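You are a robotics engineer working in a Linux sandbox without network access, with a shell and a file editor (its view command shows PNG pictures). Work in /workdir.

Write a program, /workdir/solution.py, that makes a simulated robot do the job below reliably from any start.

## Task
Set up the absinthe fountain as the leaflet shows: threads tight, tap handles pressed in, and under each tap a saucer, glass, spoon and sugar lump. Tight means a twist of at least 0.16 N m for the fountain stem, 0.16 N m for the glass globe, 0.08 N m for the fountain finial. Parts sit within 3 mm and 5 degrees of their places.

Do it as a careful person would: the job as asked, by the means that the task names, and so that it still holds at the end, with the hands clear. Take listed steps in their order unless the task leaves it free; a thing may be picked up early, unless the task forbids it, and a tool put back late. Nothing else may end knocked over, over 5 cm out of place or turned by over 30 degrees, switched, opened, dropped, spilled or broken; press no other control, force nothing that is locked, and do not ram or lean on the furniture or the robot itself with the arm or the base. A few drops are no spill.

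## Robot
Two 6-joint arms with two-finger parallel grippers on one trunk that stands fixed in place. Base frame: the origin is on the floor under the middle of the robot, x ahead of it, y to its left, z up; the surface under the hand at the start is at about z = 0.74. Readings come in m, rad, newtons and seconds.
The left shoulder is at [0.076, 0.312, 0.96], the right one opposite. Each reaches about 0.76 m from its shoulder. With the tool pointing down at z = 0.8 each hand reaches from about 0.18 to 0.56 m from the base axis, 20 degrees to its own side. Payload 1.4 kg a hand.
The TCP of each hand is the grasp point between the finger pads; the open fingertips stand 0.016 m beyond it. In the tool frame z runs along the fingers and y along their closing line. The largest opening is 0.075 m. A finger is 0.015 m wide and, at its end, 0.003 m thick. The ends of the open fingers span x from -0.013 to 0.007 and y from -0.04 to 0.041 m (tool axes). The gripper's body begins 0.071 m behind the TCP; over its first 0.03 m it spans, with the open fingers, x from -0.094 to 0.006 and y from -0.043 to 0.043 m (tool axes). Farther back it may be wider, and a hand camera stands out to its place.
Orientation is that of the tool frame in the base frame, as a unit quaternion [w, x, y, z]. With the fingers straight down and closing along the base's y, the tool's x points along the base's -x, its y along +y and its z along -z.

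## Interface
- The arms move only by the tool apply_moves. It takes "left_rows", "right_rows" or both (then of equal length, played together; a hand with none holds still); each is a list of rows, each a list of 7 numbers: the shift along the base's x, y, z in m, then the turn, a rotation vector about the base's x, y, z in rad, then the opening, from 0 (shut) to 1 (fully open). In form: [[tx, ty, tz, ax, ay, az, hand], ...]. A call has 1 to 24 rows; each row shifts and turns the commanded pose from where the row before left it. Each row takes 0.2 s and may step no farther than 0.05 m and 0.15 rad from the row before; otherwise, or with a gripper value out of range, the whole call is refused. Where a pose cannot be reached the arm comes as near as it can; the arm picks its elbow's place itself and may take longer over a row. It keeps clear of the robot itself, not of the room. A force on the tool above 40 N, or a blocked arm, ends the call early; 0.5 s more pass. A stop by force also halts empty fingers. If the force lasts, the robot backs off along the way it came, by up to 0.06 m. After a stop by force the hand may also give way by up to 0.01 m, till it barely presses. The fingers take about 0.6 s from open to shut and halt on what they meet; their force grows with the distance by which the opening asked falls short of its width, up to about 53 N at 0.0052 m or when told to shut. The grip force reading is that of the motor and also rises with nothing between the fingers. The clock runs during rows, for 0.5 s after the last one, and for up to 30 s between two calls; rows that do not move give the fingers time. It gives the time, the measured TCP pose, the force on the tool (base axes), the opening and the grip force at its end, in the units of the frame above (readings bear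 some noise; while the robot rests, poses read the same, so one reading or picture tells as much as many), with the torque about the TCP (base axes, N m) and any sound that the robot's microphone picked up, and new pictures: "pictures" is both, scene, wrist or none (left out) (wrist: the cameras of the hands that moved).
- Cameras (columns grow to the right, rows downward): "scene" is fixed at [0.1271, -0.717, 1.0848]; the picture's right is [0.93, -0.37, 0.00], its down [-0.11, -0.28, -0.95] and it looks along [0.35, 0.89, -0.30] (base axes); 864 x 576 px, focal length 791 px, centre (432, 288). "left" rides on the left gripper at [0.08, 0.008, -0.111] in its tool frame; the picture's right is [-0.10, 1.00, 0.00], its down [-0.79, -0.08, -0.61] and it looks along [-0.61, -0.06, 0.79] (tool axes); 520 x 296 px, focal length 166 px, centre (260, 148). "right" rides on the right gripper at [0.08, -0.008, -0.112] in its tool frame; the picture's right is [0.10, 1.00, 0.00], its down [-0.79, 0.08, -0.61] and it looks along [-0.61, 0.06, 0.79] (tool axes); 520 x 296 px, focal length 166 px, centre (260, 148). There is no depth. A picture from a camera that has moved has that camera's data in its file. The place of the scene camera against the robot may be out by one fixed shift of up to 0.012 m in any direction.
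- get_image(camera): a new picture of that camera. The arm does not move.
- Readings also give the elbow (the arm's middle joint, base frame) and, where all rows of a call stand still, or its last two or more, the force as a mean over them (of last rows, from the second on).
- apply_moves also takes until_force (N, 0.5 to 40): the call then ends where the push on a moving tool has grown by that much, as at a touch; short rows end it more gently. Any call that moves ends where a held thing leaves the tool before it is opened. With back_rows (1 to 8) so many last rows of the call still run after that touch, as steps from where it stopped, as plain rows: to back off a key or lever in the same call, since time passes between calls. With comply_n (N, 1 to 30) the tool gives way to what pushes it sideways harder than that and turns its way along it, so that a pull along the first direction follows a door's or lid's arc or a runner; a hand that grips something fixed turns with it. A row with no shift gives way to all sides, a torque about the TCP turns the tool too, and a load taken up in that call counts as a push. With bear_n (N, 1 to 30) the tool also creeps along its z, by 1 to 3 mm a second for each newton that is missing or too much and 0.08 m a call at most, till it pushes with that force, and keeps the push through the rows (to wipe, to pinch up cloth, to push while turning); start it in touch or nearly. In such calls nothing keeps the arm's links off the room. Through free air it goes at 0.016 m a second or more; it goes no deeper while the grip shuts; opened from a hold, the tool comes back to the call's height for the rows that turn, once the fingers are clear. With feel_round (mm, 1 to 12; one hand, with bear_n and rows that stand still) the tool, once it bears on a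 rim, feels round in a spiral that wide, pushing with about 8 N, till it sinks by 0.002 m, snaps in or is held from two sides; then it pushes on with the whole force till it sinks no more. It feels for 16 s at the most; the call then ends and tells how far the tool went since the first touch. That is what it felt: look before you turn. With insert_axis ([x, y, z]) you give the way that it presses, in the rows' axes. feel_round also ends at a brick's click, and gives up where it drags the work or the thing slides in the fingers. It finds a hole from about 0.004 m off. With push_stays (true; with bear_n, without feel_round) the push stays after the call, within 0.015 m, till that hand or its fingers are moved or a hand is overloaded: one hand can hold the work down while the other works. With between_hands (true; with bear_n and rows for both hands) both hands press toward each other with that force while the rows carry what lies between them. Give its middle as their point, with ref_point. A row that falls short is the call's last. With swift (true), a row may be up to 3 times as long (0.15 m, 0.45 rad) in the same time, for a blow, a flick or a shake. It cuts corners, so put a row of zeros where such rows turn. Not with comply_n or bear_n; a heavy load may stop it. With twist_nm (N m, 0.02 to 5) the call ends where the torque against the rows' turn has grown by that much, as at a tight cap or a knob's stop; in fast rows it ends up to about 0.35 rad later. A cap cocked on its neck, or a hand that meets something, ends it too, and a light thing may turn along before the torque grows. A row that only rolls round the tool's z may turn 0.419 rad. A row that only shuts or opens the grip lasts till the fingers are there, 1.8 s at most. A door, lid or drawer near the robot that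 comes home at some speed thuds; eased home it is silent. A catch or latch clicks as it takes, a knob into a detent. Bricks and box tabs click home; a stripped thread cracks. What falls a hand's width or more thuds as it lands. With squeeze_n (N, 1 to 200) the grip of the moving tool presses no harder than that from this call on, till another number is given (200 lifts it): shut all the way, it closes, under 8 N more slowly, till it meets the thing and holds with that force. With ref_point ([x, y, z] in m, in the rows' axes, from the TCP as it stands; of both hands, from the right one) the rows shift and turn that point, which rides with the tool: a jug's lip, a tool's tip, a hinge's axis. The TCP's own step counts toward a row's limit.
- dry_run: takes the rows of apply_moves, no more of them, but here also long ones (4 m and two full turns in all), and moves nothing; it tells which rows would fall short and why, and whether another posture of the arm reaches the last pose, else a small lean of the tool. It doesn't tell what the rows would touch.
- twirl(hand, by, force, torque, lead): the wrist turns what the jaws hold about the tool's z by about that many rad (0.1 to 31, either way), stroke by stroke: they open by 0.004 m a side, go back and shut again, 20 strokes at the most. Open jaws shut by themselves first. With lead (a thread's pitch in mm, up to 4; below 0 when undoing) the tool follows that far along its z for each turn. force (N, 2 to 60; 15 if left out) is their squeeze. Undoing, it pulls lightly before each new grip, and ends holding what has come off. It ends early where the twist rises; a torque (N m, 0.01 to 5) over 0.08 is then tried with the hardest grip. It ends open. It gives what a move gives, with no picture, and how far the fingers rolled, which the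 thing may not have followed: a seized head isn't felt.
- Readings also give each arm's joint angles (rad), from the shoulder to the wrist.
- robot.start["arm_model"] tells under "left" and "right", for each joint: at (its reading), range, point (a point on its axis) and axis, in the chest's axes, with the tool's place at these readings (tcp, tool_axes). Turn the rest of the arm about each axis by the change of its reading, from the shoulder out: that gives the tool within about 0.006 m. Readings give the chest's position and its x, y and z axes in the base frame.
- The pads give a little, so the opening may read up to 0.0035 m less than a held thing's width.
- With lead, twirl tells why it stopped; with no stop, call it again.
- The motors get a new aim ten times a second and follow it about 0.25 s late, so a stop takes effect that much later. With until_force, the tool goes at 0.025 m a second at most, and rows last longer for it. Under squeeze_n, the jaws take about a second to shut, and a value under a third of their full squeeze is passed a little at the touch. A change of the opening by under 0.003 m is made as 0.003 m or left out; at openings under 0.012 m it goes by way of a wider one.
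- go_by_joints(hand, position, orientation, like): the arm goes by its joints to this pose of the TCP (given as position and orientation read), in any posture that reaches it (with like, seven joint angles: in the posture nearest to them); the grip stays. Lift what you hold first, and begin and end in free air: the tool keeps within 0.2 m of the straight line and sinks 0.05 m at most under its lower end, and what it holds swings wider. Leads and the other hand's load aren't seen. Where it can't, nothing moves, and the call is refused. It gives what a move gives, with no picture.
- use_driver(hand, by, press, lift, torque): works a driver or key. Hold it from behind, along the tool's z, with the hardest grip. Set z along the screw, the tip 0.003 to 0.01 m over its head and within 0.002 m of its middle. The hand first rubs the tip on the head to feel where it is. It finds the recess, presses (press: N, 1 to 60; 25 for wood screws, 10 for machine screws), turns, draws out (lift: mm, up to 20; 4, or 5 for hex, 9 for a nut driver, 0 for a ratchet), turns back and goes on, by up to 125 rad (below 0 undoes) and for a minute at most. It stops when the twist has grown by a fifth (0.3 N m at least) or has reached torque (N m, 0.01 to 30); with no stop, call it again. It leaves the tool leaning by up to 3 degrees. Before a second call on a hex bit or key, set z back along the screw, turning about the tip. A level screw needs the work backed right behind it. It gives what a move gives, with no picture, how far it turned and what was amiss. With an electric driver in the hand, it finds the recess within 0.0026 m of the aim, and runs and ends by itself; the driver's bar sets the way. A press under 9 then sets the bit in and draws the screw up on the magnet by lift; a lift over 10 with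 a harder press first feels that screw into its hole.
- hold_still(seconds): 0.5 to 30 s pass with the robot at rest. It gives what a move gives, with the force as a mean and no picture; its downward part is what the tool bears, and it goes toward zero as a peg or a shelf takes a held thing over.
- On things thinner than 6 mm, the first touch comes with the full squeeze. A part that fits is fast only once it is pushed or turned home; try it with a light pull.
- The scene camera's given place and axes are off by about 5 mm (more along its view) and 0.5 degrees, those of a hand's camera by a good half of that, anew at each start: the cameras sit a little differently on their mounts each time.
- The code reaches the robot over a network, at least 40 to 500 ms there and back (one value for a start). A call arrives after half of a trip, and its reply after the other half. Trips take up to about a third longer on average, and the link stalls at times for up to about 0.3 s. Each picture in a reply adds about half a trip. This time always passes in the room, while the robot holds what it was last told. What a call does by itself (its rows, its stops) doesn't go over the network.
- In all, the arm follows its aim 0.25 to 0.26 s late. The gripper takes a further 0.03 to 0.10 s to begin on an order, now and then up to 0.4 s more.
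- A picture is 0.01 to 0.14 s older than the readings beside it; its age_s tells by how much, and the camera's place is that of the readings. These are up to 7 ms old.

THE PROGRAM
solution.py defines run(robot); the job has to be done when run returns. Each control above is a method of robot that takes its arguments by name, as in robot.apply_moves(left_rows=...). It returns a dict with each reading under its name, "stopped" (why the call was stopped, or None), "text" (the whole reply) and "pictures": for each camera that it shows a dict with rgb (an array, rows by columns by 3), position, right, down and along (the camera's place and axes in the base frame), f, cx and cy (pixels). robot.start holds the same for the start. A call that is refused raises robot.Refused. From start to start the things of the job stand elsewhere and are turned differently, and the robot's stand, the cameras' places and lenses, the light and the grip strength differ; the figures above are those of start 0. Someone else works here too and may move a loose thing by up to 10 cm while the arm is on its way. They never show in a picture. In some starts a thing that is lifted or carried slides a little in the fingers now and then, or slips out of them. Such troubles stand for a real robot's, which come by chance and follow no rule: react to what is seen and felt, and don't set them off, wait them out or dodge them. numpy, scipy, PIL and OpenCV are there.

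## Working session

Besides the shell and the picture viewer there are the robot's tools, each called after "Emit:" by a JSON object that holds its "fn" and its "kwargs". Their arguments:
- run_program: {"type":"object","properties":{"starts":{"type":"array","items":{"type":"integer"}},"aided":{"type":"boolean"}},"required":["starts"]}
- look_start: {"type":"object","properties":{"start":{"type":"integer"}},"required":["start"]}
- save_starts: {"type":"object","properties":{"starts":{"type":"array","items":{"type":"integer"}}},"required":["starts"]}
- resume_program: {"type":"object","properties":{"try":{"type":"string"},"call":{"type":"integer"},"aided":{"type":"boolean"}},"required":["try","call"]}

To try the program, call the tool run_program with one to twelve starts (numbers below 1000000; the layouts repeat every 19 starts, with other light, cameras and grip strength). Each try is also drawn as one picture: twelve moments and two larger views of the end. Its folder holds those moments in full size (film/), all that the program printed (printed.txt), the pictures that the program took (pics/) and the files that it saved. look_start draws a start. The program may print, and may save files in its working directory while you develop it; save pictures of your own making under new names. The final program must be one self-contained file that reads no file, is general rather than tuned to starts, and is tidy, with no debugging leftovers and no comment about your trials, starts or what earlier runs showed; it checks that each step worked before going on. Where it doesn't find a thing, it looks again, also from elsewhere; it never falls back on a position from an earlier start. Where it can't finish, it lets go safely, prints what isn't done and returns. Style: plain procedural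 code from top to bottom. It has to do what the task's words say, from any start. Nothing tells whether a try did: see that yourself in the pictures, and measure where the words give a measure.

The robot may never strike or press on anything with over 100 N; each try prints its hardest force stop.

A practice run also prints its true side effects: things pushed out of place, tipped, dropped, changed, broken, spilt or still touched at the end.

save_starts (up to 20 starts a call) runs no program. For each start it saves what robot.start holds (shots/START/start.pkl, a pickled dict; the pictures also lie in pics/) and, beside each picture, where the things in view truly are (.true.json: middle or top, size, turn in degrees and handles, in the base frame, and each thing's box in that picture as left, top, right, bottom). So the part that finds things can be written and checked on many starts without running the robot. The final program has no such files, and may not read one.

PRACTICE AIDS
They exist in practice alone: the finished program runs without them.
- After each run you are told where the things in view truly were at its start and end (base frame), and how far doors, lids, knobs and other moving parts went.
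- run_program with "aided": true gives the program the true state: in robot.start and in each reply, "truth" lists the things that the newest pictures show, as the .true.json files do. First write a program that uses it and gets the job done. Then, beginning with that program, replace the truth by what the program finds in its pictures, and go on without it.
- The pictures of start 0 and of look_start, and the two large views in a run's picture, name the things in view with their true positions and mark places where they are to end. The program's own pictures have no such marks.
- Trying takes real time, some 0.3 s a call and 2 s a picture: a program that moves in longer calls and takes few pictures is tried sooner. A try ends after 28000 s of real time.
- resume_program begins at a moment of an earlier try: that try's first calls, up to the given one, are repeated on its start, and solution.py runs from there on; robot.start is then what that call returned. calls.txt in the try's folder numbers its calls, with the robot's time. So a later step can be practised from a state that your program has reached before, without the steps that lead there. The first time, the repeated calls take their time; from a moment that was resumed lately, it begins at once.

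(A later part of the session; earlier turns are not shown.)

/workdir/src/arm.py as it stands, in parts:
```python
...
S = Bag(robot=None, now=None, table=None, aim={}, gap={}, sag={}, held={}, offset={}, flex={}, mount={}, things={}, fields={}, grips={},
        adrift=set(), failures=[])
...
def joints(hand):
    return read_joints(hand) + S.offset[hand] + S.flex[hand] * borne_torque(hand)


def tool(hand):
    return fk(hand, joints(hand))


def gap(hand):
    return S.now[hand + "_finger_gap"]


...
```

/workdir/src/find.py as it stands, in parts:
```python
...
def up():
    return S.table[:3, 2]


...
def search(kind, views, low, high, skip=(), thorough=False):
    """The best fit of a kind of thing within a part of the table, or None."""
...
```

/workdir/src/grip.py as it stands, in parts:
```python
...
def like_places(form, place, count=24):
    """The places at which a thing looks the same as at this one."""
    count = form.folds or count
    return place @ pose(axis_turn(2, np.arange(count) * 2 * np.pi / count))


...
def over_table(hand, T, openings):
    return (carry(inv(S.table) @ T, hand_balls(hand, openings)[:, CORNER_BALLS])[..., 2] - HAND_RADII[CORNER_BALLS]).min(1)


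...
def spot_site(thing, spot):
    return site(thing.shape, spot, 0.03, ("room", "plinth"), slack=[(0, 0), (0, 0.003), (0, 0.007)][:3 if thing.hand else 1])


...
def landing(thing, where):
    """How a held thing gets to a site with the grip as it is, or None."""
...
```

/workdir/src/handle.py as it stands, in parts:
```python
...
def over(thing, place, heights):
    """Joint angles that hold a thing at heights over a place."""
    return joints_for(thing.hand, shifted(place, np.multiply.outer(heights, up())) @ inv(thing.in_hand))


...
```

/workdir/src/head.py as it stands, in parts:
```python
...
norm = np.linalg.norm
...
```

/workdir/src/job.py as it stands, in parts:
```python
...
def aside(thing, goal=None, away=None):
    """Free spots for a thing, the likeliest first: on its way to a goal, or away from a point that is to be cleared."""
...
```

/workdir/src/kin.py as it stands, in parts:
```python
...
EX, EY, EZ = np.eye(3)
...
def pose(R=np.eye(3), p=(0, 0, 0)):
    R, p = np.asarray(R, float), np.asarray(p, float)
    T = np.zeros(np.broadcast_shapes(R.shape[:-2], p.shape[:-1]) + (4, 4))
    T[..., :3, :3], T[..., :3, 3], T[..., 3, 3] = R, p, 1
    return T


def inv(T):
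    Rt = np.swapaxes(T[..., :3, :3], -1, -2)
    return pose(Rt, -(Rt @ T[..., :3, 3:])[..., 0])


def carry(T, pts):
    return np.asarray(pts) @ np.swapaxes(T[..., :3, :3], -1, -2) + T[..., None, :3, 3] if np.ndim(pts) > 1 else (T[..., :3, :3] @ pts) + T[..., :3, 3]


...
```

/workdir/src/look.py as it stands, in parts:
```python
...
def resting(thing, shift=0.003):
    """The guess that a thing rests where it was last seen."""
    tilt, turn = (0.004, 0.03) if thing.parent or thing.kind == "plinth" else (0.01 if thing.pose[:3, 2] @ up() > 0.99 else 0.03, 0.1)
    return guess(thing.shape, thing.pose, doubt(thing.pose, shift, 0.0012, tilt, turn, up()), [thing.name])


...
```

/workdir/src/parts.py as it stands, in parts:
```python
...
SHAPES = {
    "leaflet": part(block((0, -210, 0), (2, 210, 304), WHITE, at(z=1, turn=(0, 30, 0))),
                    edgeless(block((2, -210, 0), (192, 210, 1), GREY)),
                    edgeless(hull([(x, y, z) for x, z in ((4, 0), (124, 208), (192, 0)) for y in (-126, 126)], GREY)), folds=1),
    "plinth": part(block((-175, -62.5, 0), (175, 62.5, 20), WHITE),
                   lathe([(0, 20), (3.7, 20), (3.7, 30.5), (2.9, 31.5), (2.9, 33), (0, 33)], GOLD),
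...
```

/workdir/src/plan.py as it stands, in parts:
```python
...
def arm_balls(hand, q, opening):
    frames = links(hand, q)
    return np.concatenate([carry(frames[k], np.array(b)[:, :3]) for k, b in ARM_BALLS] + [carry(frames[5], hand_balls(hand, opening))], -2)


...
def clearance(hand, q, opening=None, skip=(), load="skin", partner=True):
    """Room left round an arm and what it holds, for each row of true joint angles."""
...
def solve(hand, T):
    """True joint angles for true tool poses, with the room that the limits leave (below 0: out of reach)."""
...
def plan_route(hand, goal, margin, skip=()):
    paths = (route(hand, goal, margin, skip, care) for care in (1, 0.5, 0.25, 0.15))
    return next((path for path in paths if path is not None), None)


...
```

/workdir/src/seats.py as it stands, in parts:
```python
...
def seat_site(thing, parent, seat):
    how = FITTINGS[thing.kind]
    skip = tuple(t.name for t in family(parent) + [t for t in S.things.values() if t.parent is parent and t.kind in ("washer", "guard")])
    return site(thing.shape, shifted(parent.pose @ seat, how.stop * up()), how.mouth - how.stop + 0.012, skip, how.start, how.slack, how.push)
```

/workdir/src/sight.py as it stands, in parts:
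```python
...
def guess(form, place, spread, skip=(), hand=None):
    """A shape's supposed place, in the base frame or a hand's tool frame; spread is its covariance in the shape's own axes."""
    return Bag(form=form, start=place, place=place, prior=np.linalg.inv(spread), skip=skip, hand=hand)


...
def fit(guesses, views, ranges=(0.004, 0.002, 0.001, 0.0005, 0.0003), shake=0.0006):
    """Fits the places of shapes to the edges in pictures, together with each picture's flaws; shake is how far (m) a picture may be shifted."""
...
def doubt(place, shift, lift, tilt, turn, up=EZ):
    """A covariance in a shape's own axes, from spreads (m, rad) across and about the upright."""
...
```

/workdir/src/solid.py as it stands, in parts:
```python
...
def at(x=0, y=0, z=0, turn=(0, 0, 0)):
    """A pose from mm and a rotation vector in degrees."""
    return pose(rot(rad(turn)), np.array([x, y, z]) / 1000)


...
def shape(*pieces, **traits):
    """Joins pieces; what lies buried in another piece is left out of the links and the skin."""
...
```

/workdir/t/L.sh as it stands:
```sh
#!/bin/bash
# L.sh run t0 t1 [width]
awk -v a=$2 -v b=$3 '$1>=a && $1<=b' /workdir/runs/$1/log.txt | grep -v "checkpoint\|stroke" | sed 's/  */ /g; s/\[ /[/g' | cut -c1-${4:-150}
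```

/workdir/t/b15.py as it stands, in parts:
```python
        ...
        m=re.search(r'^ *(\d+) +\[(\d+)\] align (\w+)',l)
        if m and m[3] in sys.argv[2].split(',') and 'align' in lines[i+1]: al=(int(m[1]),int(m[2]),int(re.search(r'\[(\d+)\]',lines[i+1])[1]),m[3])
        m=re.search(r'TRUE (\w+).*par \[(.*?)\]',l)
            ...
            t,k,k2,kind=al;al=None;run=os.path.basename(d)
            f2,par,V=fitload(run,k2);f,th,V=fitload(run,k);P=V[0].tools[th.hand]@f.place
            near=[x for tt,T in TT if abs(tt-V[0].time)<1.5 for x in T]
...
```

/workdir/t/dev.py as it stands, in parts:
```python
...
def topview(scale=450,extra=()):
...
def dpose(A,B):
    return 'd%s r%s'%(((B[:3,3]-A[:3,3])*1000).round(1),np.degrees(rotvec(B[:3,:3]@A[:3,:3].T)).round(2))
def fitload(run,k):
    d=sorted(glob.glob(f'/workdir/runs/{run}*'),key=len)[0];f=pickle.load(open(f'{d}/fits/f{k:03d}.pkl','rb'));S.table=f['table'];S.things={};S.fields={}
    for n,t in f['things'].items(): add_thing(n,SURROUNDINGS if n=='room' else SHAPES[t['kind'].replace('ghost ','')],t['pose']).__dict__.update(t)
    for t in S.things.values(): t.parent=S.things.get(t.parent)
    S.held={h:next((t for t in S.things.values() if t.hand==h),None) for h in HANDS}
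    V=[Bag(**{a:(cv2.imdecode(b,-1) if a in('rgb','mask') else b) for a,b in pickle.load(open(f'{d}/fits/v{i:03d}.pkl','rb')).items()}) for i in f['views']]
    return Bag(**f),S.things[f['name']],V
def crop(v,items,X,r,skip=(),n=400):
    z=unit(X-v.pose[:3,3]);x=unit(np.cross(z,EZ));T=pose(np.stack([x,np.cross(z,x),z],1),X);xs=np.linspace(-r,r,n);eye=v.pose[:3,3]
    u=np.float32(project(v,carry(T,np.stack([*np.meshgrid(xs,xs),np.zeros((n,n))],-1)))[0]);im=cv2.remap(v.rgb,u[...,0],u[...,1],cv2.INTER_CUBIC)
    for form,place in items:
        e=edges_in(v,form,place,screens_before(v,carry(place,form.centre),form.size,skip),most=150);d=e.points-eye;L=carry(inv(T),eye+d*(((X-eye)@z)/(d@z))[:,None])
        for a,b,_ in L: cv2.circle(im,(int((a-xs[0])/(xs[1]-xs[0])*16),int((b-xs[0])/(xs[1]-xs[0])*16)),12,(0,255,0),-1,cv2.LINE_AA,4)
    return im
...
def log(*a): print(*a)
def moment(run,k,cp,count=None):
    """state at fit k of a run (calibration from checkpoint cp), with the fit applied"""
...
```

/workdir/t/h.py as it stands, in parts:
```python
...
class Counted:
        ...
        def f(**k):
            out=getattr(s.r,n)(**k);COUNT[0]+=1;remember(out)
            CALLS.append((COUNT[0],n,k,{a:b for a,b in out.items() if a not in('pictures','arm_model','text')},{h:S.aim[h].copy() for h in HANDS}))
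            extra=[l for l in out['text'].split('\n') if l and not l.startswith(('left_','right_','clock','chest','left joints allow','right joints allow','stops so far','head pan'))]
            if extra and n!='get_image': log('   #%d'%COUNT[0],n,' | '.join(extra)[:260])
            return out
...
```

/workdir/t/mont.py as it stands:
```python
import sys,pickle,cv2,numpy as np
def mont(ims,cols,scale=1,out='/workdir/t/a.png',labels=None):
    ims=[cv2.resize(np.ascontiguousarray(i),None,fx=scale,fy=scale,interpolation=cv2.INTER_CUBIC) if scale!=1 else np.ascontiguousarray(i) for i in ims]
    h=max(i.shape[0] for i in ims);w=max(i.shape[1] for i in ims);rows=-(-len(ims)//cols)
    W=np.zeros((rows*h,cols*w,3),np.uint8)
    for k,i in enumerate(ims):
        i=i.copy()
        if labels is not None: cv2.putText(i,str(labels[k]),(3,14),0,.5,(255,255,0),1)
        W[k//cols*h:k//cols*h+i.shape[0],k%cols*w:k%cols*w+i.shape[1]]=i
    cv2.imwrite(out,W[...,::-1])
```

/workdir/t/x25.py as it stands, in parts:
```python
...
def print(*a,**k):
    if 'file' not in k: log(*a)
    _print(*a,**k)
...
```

```bash
cd /workdir; sed -i "s/;f,th,V=fitload(run,k);P=V/;f,th,V=fitload(run,k)\n            if not th.hand: continue\n            P=V/; s/and 'align' in lines\[i+1\]: al/and 'align' in lines[i+1] and 'align' not in lines[i-1]: al/" t/b15.py; python3 t/b15.py 040,039 glass | sed 's/  */ /g; s/\[ /[/g' | tail -n +9; python3 t/b15.py 040 guard,sugar | sed 's/  */ /g; s/\[ /[/g'
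```

```text
25 2369 glass vision err [-1.4 0.2 -2.7] tilt bel [1. 0.3] true 0 final [-4. 0.] landing [-2.6 -0.2] tool [0.9 0.2 -0.4] 2
25 2459 glass vision err [0.5 0.1 -1.9] tilt bel [-0.5 -0.5] true 1 final [0. 0.] landing [-0.5 -0.1] tool [0.3 1. -0.2] 2
25 2592 glass vision err [-1.4 1.2 -2.8] tilt bel [-1.1 -0.2] true 1 final [-1. 1.] landing [0.4 -0.2] tool [0.8 -0.5 -0.3] 2
27 3031 glass vision err [-0.7 -0.6 -1.9] tilt bel [3.3 1.5] true 3 final [-1. 0.] landing [-0.3 0.6] tool [0.9 -0.3 -0.4] 2
27 3174 glass vision err [-1.1 1. -1.5] tilt bel [-0.8 0.8] true 1 final [-1. 0.] landing [0.1 -1. ] tool [0.9 -0.3 -0.2] 2
29 3244 glass vision err [0.3 0.1 -2.6] tilt bel [-1.3 -0.8] true 2 final [-1. 1.] landing [-1.3 0.9] tool [0.9 0.4 -0.2] 2
29 3408 glass vision err [-1.8 0.1 -1.8] tilt bel [0.8 -0.5] true 1 final [-2. -2.] landing [-0.2 -2.1] tool [1. -0.1 -0.3] 2
29 3515 glass vision err [0.3 -0.7 -3.4] tilt bel [0.8 -0.5] true 1 final [0. -1.] landing [-0.3 -0.3] tool [0.9 0.2 -0.3] 2
31 2426 glass vision err [0.3 0.6 -2.3] tilt bel [1.1 -1.7] true 2 final [-1. 0.] landing [-1.3 -0.6] tool [0.9 -0.1 -0.4] 2
31 2560 glass vision err [-0.3 3.2 -1.4] tilt bel [1. -1.6] true 3 final [-3. 2.] landing [-2.7 -1.2] tool [1. -0.1 -0.3] 2
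31 2683 glass vision err [1.7 -1.5 -1.3] tilt bel [-0.1 0. ] true 1 final [1. -1.] landing [-0.7 0.5] tool [0.3 -0.7 -0.6] 2
31 2801 glass vision err [-1.1 -1.9 1. ] tilt bel [-1.2 -0. ] true 0 final [-2. -1.] landing [-0.9 0.9] tool [0.4 -0.8 -0.5] 2
glass mean [-0.4 0.1 -2.3 -1. 0.5] sd [0.9 1. 1.1 0.8 1.2]
21 1697 guard vision err [0.3 -0.5 0.5] tilt bel [-0.4 0.3] true 0 final [0. 1.] landing [-0.3 1.5] tool [0.8 -0. -0.6] 2
21 3923 sugar vision err [0.4 -0.9 4. ] tilt bel [-0.5 -0.9] true 1 final [1.1 1.6] landing [0.7 2.5] tool [-0. 0.3 -0.9] 2
21 4016 sugar vision err [-0.5 -2.5 3.3] tilt bel [-0.7 -0.5] true 1 final [-0.9 -2.9] landing [-0.4 -0.4] tool [-0. 0.5 -0.9] 2
21 4170 sugar vision err [-0.1 -3.4 1.4] tilt bel [-0.1 -0.2] true 1 final [0.1 -2. ] landing [0.2 1.4] tool [0. -0.3 -0.9] 2
25 1423 guard vision err [-0.9 -0.7 0.7] tilt bel [-0.3 -0.7] true 1 final [-2. -1.] landing [-1.1 -0.3] tool [0.8 -0. -0.6] 2
25 2868 sugar vision err [0.5 1.5 0.7] tilt bel [-0.1 2.5] true 1 final [-0.9 1. ] landing [-1.4 -0.5] tool [0. 0.7 -0.7] 2
25 3001 sugar vision err [-1.4 0.5 0.7] tilt bel [-0.1 0.5] true 1 final [-0.9 -2.1] landing [0.5 -2.6] tool [-0. -0.4 -0.9] 2
25 3086 sugar vision err [-2. 0. 1.2] tilt bel [-0. 0.9] true 2 final [0.1 1.4] landing [2.1 1.4] tool [-0. -0.4 -0.9] 2
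27 1865 guard vision err [0.8 0.2 1.8] tilt bel [-1.5 -0.2] true 1 final [-3. 1.] landing [-3.8 0.8] tool [1. -0. -0.3] 2
27 2055 guard vision err [-0.7 -1.4 0.3] tilt bel [2.6 -0.5] true 3 final [-2. -1.] landing [-1.3 0.4] tool [0.8 -0. -0.6] 2
27 3629 sugar vision err [0.5 -0.1 1.3] tilt bel [0.5 1.3] true 1 final [1.1 0.7] landing [0.6 0.8] tool [-0. 0.4 -0.9] 2
27 3777 sugar vision err [-1. -1.4 1. ] tilt bel [-11.4 0.8] true 12 final [0.1 0.7] landing [1.1 2.1] tool [0.2 -0.3 -0.9] 2
29 2170 guard vision err [-2.2 -0.2 0.3] tilt bel [-0.2 -0.6] true 0 final [3. 0.] landing [5.2 0.2] tool [0.8 -0.1 -0.6] 2
29 2335 guard vision err [-1. 0.7 0.5] tilt bel [-0. -0.3] true 0 final [-1. 0.] landing [-0. -0.7] tool [0.8 -0.1 -0.6] 2
29 3848 sugar vision err [-0.5 1. -0.1] tilt bel [-1. 0.2] true 1 final [-1.9 -1.3] landing [-1.4 -2.3] tool [0. 0.7 -0.7] 2
31 1477 guard vision err [0.5 -1.6 -0.3] tilt bel [-0.2 -0.7] true 1 final [-2. 0.] landing [-2.5 1.6] tool [0.8 0.1 -0.5] 2
guard mean [-0.5 -0.5 0.5 -0.5 0.5] sd [1. 0.8 0.6 2.6 0.8]
sugar mean [-0.5 -0.6 1.5 0.2 0.3] sd [0.8 1.5 1.2 1.1 1.7]
```

```bash
cd /workdir; cat > t/b16.py <<'E'
exec(open('/workdir/t/dev.py').read())
import re,collections
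np.set_printoptions(precision=2,suppress=True,linewidth=200)
out=collections.defaultdict(list)
for d in sorted(sum((glob.glob('runs/%s*'%r) for r in sys.argv[1].split(',')),[])):
    lines=open(d+'/log.txt').read().split('\n');ks=[]
    for i,l in enumerate(lines):
        m=re.search(r'\[(\d+)\] inspect (\w+)',l)
        if m and 'inspect' in lines[i+1] and 'off' in lines[i+2]: ks.append((int(m[1]),int(re.search(r'\[(\d+)\]',lines[i+1])[1])))
        m=re.search(r'TRUE (\w+).*par \[(.*?)\]',l)
        if m and ks:
            (k,k2),ks=ks[-1],[];run=os.path.basename(d)
            if m[1] not in sys.argv[2].split(','): continue
            f2,par,V=fitload(run,k2);f,th,V=fitload(run,k);true=np.array([float(x) for x in m[2].split()]);res=[]
            for tilt,lift in ((.04,.003),(.003,.003),(.003,.001)):
                start=min(like_places(th.shape,par.pose@th.seat),key=lambda p:norm(p-f.place))
                a=guess(th.shape,start,doubt(start,.003,lift,tilt,.08,up()),[th.name]);b=resting(par,.001 if par.parent else .003);fit([a,b],V,(.004,.002,.001,.0005,.0003),.0012)
                P=par.pose@inv(b.place)@a.place;c=th.shape.centre*EZ
                res+=[norm((P[:3,3]-start[:3,3])[:2]*1000-true),norm((carry(P,c)-carry(start,c))[:2]*1000-true)]
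            out[m[1],len(V)>2].append(res+[norm(true)])
for k,v in sorted(out.items()): print(k,len(v),'rms',np.sqrt(np.mean(np.square(v),0)),'max',np.max(v,0))
E
python3 t/b16.py 040 glass,sugar,guard,spoon,saucer,globe
```

```text
('glass', True) 26 rms [1.53 1.02 0.89 0.91 0.88 0.9  2.07] max [2.98 1.54 1.48 1.39 1.43 1.39 4.  ]
('globe', True) 5 rms [1.97 1.62 1.68 1.62 1.69 1.64 1.1 ] max [3.55 3.05 3.19 3.1  3.18 3.1  1.41]
('guard', False) 4 rms [1.96 1.71 1.5  1.56 1.53 1.59 1.73] max [3.45 2.82 2.41 2.51 2.42 2.51 2.24]
('guard', True) 3 rms [0.72 0.95 0.93 0.94 0.92 0.93 2.77] max [1.02 1.47 1.3  1.4  1.3  1.39 3.16]
('saucer', False) 10 rms [0.85 0.85 1.   1.   1.02 1.02 1.38] max [1.44 1.48 1.78 1.78 1.65 1.65 2.28]
('saucer', True) 6 rms [0.98 1.04 1.19 1.19 1.19 1.19 1.51] max [1.67 1.72 1.81 1.81 1.79 1.79 2.33]
('spoon', False) 4 rms [0.88 0.88 0.82 0.82 0.85 0.85 1.13] max [1.38 1.39 1.3  1.3  1.39 1.39 1.9 ]
('spoon', True) 12 rms [1.33 1.32 1.29 1.29 1.29 1.29 1.53] max [2.54 2.53 2.6  2.6  2.57 2.56 2.56]
('sugar', False) 5 rms [1.25 1.24 1.25 1.25 1.25 1.25 1.63] max [1.9  1.9  1.95 1.94 1.97 1.97 2.3 ]
('sugar', True) 10 rms [0.89 0.86 0.84 0.83 0.81 0.81 1.98] max [1.15 1.12 1.17 1.15 1.09 1.08 3.04]
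```

```bash
cd /workdir; t/L.sh 040_start29 3855 3965 170| head -24; echo; t/L.sh 040_start30 800 840 | head -12; echo;  t/L.sh 040_start27 190 333 170 | grep -v "\] place"
```

```text
 3857 [385] align sugar 1 d[-0. -0. 0.1] r[0. -0.1 -0.1] sup [67 27] [39 20]
 3857 [387] align spoon 1 d[0.2 -0.7 0.3] r[-0. 0.1 -0.2] sup [38 36] [226 158]
 3870 crept [2.1 2.6 -0.5] F[1.6 0.4 1.3] M[-0.03, 0.02, 0.0] gap 15.8 grip 6
 3876 centred [0.2 -0.2 1.3] F[1.6 2. -0.6] M[0.0, -0.02, -0.02] gap 15.8 grip 6
 3876 landed [0.2 -0.2 -0. ]
 3882 [389] inspect sugar 1 d[-0.7 -0.2 -1. ] r[0.2 0.1 -0.1] sup [71 32] [37 33]
 3882 [391] inspect spoon 1 d[0.6 0.2 -0.3] r[-0. 0. -0.3] sup [37 37] [257 150]
 3882 off [-0.1 -0.6 -0.8] 0.3 deg
 3882 TRUE sugar 1 par [-1.9 -1.3] nom [-2.8 0.8] z 139 yaw 1 tilt 0
 3882 TROUBLE the sugar 1 sits off its place
 3882 ===== sugar 1 right c2.0 at [0. 0. 11.3] w16/28 p-0/-0 to [437.9 146.1 880.4] final
 3892 [393] place sugar 1 d[1.4 -0. 0.2] r[-0.2 0. -1.7] sup [69] [24]
 3896 [394] place sugar 1 d[-0.2 1.3 -0.2] r[-0.2 0.1 -4.7] sup [60 68] [26 39]
 3902 [395] place sugar 1 d[0. 0.4 0. ] r[-0.1 0.1 -1.1] sup [63 67 4] [26 41 21]
 3902 TROUBLE the sugar 1 is not where it was
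 3963 [396] found 0.36 sugar 1 d[5.3 0.4 0.1] r[-0. 0. -3.9] sup [64 82 0] [22 15 0]
 3963 TROUBLE no grip is within reach
 3963 TROUBLE no grip is within reach
 3963 TROUBLE no grip is within reach
 3963 TROUBLE no grip is within reach
 3963 TROUBLE no grip is within reach
 3963 TROUBLE no grip is within reach
 3963 TROUBLE no grip is within reach
 3963 TROUBLE no grip is within reach

 802 dab [0. 0. 0.] [-0.3 1.4 0. ] h 0.1 mouth 6.6 F[-4.4 -0.5 -3.1] M[-0.02, -0.02, 0.04] gap 31.5 grip 6
 807 [63] inspect washer d[-0.2 -0.6 -0.9] r[1.1 -0.2 -0. ] sup [52 41] [83 40]
 807 [65] inspect bar d[-0. 0.1 -0.1] r[0. -0. 0.1] sup [55 51] [177 146]
 807 off [-0.3 -0.1 -0.7] 1.1 deg
 807 TRUE washer par [0. 0.] nom [-1. -1.] z 234 yaw -24 tilt 0
 807 ===== globe right c3.7 at [0. 0. 2.2] w52/74 p45/46 to [321. -245.2 765.2] stop
 819 [67] place globe d[0.1 0.4 0. ] r[-0.2 0.3 -0.5] sup [63] [265]
 822 [68] place globe d[-0.4 0.8 0.2] r[-0. 0. 0.4] sup [60 62] [259 208]
 829 [69] place globe d[0.1 0.1 -0.1] r[0.1 -0.2 0. ] sup [61 64 59] [259 203 144]
 835 shut, expected 51.9 F[1.2 -0. -0.2] M[0.07, -0.02, 0.03] gap 49.0 grip 31
 839 [70] hold globe d[-1.6 -0.8 -1.7] r[-0. 0.9 -0.1] sup [21] [112]
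 839 [71] hold again globe d[0.5 -0.4 -0.2] r[-0.4 -0.5 -0.2] sup [64] [151]

 206 shut, expected 30.9 F[1.1 0.8 1. ] M[0.07, 0.02, 0.02] gap 30.2 grip 50
 212 [3] hold stem d[-0.4 1.4 -0.6] r[0. -0.6 0.1] sup [26] [149]
 212 [4] hold again stem d[0.1 -0.4 -0. ] r[-0.1 -0.2 0.8] sup [64] [115]
 212 ===== aside stem [488.9 -186.9 762.5]
 232 [5] hold stem d[-0.6 -0.2 -3.7] r[-0.1 -1.5 0.3] sup [39] [128]
 232 [6] hold again stem d[-0.4 -0.5 -0.8] r[-0.2 -0.3 0.3] sup [76] [142]
 236 TROUBLE the stem moved in the fingers
 236 ===== aside stem [316.2 -272. 758.5]
 252 [7] hold stem d[-0.3 0.3 -0.6] r[0.3 -0.2 -0.3] sup [71] [140]
 256 settle blocked [-1.7 2.6 -4. ] [-2.6 5.3 -10.4] F[0.3 -0.9 -3.1] M[0.03, 0.11, -0.01] gap 28.8 grip 51
 260 handed [0.1 -2.1 2. ] F[-2.8 8.3 1.7] M[-0.08, -0.11, -0.09] gap 28.8 grip 50
 265 ===== stem right c3.1 at [0. 0. 96.3] w31/53 p61/19 to [431. 315.5 758.3] final
 292 shut, expected 31.0 F[-0.3 -0. 0.1] M[-0.03, -0.05, 0.01] gap 30.2 grip 50
 296 [11] hold stem d[0.8 -0.1 -1.5] r[-0. 0.8 0.1] sup [35] [168]
 296 [12] hold again stem d[0.2 -0.3 -0.9] r[0. 0.1 0.1] sup [70] [198]
 296 ===== aside stem [293.8 -243.7 758.9]
 303 [13] hold stem d[-0.2 -0.6 0.4] r[-0. -0.1 -0.3] sup [25] [199]
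 303 [14] hold again stem d[0. -0.1 0.1] r[0.1 -0.3 0.1] sup [63] [207]
 306 TROUBLE the stem moved in the fingers
 306 ===== aside stem [321.8 -226.6 758.5]
 312 [15] hold stem d[-0. 0.2 -0.2] r[0. -0.1 0.1] sup [14] [209]
 312 [16] hold again stem d[0.5 -0.1 -0.3] r[-0.2 -0.5 -0.1] sup [51] [179]
 315 TROUBLE the stem moved in the fingers
 315 ===== aside stem [510.3 -233.8 755.1]
 324 [17] hold stem d[-7. 0.6 -7.5] r[0.2 2.8 0.3] sup [28] [168]
 324 [18] hold again stem d[0.3 -0. 0.2] r[-0.1 -1.8 -0.1] sup [60] [145]
 326 TROUBLE the stem moved in the fingers
 326 ===== aside stem [354. -205.2 757.9]
 326 #159 apply_moves heard: thud | stopped in row 11 (right hand): the held thing left the tool; the commanded pose is now the measured one
 332 TROUBLE the stem slipped out of the fingers
```

```bash
cd /workdir; cat > t/b17.py <<'E'
exec(open('/workdir/t/dev.py').read())
np.set_printoptions(precision=2,suppress=True,linewidth=200)
f0,_,_=fitload('040_start30',70)
f,th,V=moment('040_start30',71,'washer');print(dpose(f0.start,f.place),'contact',th.grip.contact*1000,th.grip.width,th.grip.opening)
T=tool(th.hand);print('axis now',(T@th.in_hand)[:3,2],'rest',SHAPES['globe'].rests[1][:3,2],'tool',T[:3,2],T[:3,1],(T@th.in_hand)[:3,3])
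th.grip.contact=carry(inv(f.place),carry(f0.start,th.grip.contact));th.grip.width=gap(th.hand)
goal=seat_site(th,S.things['bar'],at(z=21.4));A=aside(th,goal)
for s in A[:8]+[spot_site(th,th.planned.place)]:
    grip=th.grip;grip.frame=inv(th.in_hand);Ts=s.places@grip.frame;q,reach=solve(th.hand,Ts);ot=over_table(th.hand,Ts,np.full(len(Ts),grip.opening))
    ok=(reach>0)&(ot>0);print(s.origin,s.places[0][2,2].round(2),(reach>0).sum(),ok.sum(),'over',(ot[reach>0].max(initial=-1)*1000).round(1),ok.any() and (clearance(th.hand,q[ok],grip.opening,('globe',),load=None,partner=False).max()*1000).round(1),landing(th,s) is not None)
print('direct',landing(th,goal) is not None, 'clear now',clearance(th.hand,joints(th.hand)))
w=landing(th,A[0]);print(w and plan_route(th.hand,over(th,w.place,w.loaded[-1]@up()),.027))
cv2.imwrite('t/a.png',np.hstack([V[-1].rgb,cv2.resize(crop(V[-1],[(th.shape,T@th.in_hand)],carry(T@th.in_hand,th.shape.centre),.1,['globe']),(296,296)),cv2.resize(topview(400,[arm_balls(th.hand,joints(th.hand),.05)]),(580,296))])[...,::-1])
E
python3 t/b17.py; t/L.sh 040_start29 150 320 170 | grep -v "\] hold"
```

```text
d[-2.4 -0.4 -1.4] r[-0.32 39.89 -0.38] contact [0.   0.   2.21] 0.049 0.07389343688543887
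axis now [ 0.73  0.64 -0.26] rest [0.91 0.   0.41] tool [ 0.48  0.52 -0.71] [-0.6   0.78  0.17] [ 0.62 -0.18  0.82]
[ 0.68 -0.14  0.73] 1.0 0 0 over -1000.0 False False
[ 0.69 -0.14  0.73] 1.0 0 0 over -1000.0 False False
[ 0.65 -0.15  0.73] 1.0 0 0 over -1000.0 False False
[ 0.65 -0.13  0.73] 1.0 0 0 over -1000.0 False False
[ 0.67 -0.13  0.73] 1.0 0 0 over -1000.0 False False
[ 0.67 -0.04  0.73] 1.0 0 0 over -1000.0 False False
[ 0.67 -0.07  0.73] 1.0 0 0 over -1000.0 False False
[ 0.69 -0.09  0.73] 1.0 0 0 over -1000.0 False False
[ 0.32 -0.25  0.77] 0.4 3 0 over -64.7 False False
direct False clear now [0.02]
None
 177 [0] place glass 1 d[-0.8 -0.1 0.3] r[0.1 0. 0. ] sup [82] [92]
 180 [1] place glass 1 d[-0.7 1. -0.3] r[0.1 0.1 0. ] sup [81 51] [89 164]
 184 [2] place glass 1 d[0.2 0.6 -0. ] r[-0.1 0.1 0. ] sup [81 53 47] [90 167 173]
 188 shut, expected 63.8 F[-0.3 -0.3 0.3] M[0.02, -0.04, -0.03] gap 64.3 grip 34
 202 handed [0.6 -0.4 -0.8] F[0. -0.7 0.7] M[-0.02, 0.03, 0.0] gap 63.1 grip 39
 207 [6] place glass 1 d[1.5 -1.7 -1.1] r[0.1 0.2 -0. ] sup [32] [140]
 207 ===== stem left c3.8 at [0. 0. 97.1] w31/45 p55/18 to [330.9 504.9 735.8] stop
 219 [7] neighbour glass 2 d[0.8 -1.1 -0.1] r[0.1 0.2 0.1] sup [20] [61]
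 219 TROUBLE the glass 2 has been moved
 249 [8] found 0.38 glass 2 d[0.3 0.2 -1.5] r[0.5 0.2 0. ] sup [41 32 39 38] [103 106 108 93]
 249 ===== stem left c3.8 at [0. 0. 97.1] w31/45 p55/18 to [338.3 355.2 735.4] stop
 263 [9] neighbour glass 2 d[0.8 -0.7 -0.1] r[0.1 0.1 0. ] sup [20] [55]
 263 TROUBLE the glass 2 has been moved
 292 [10] found 0.40 glass 2 d[-0.2 -2.4 -2.2] r[0.3 -0. 0. ] sup [40 40 54 23] [166 121 119 123]
 292 ===== stem left c4.4 at [0. 0. 97.1] w31/45 p55/18 to [361.7 436.4 735.1] stop
 310 [11] neighbour glass 2 d[0.6 -1. -0.1] r[0.1 0.1 0. ] sup [19] [58]
 310 TROUBLE the glass 2 has been moved
```

View /workdir/t/a.png

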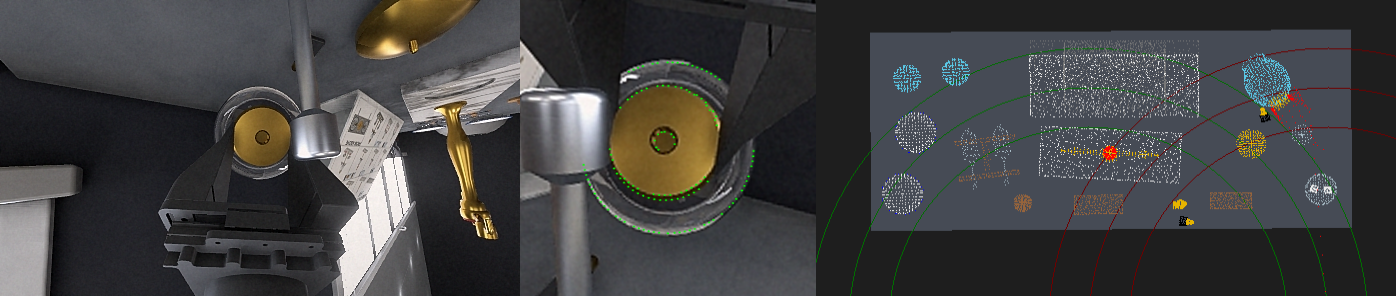

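```bash
cd /workdir; cat src/ORDER; wc -l src/*; cat t/mk.py; cat t/ed.py
```

```text
head kin solid parts arm calib sight plan find grip survey seats look handle job
     1 src/ORDER
   198 src/arm.py
   120 src/calib.py
   262 src/find.py
   280 src/grip.py
   390 src/handle.py
    14 src/head.py
   203 src/job.py
   102 src/kin.py
   179 src/look.py
    94 src/parts.py
   232 src/plan.py
    36 src/seats.py
   218 src/sight.py
   162 src/solid.py
    46 src/survey.py
  2537 total
import sys
parts=["import os\nos.environ['OPENBLAS_NUM_THREADS']='1'\n"]+[open(f'/workdir/src/{m}.py').read().strip('\n') for m in open('/workdir/src/ORDER').read().split()]
parts+=[open('/workdir/t/'+f).read() for f in sys.argv[1:]]
open('/workdir/solution.py','w').write('\n\n\n'.join(parts)+'\n')
def sub(p,*pairs):
    p='/workdir/src/'+p+'.py' if '/' not in p else p
    s=open(p).read()
    for a,b in pairs:
        assert s.count(a)==1,(p,a,s.count(a))
        s=s.replace(a,b)
    open(p,'w').write(s)
def func(p,name,text):
    import re
    p='/workdir/src/'+p+'.py';s=open(p).read()
    m=re.search(r'^def %s\(.*?(?=^\S|\Z)'%name,s,re.S|re.M);assert m,name
    s=s[:m.start()]+(text.strip('\n')+'\n\n\n' if text else '')+s[m.end():]
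    open(p,'w').write(s.rstrip('\n')+'\n')
```

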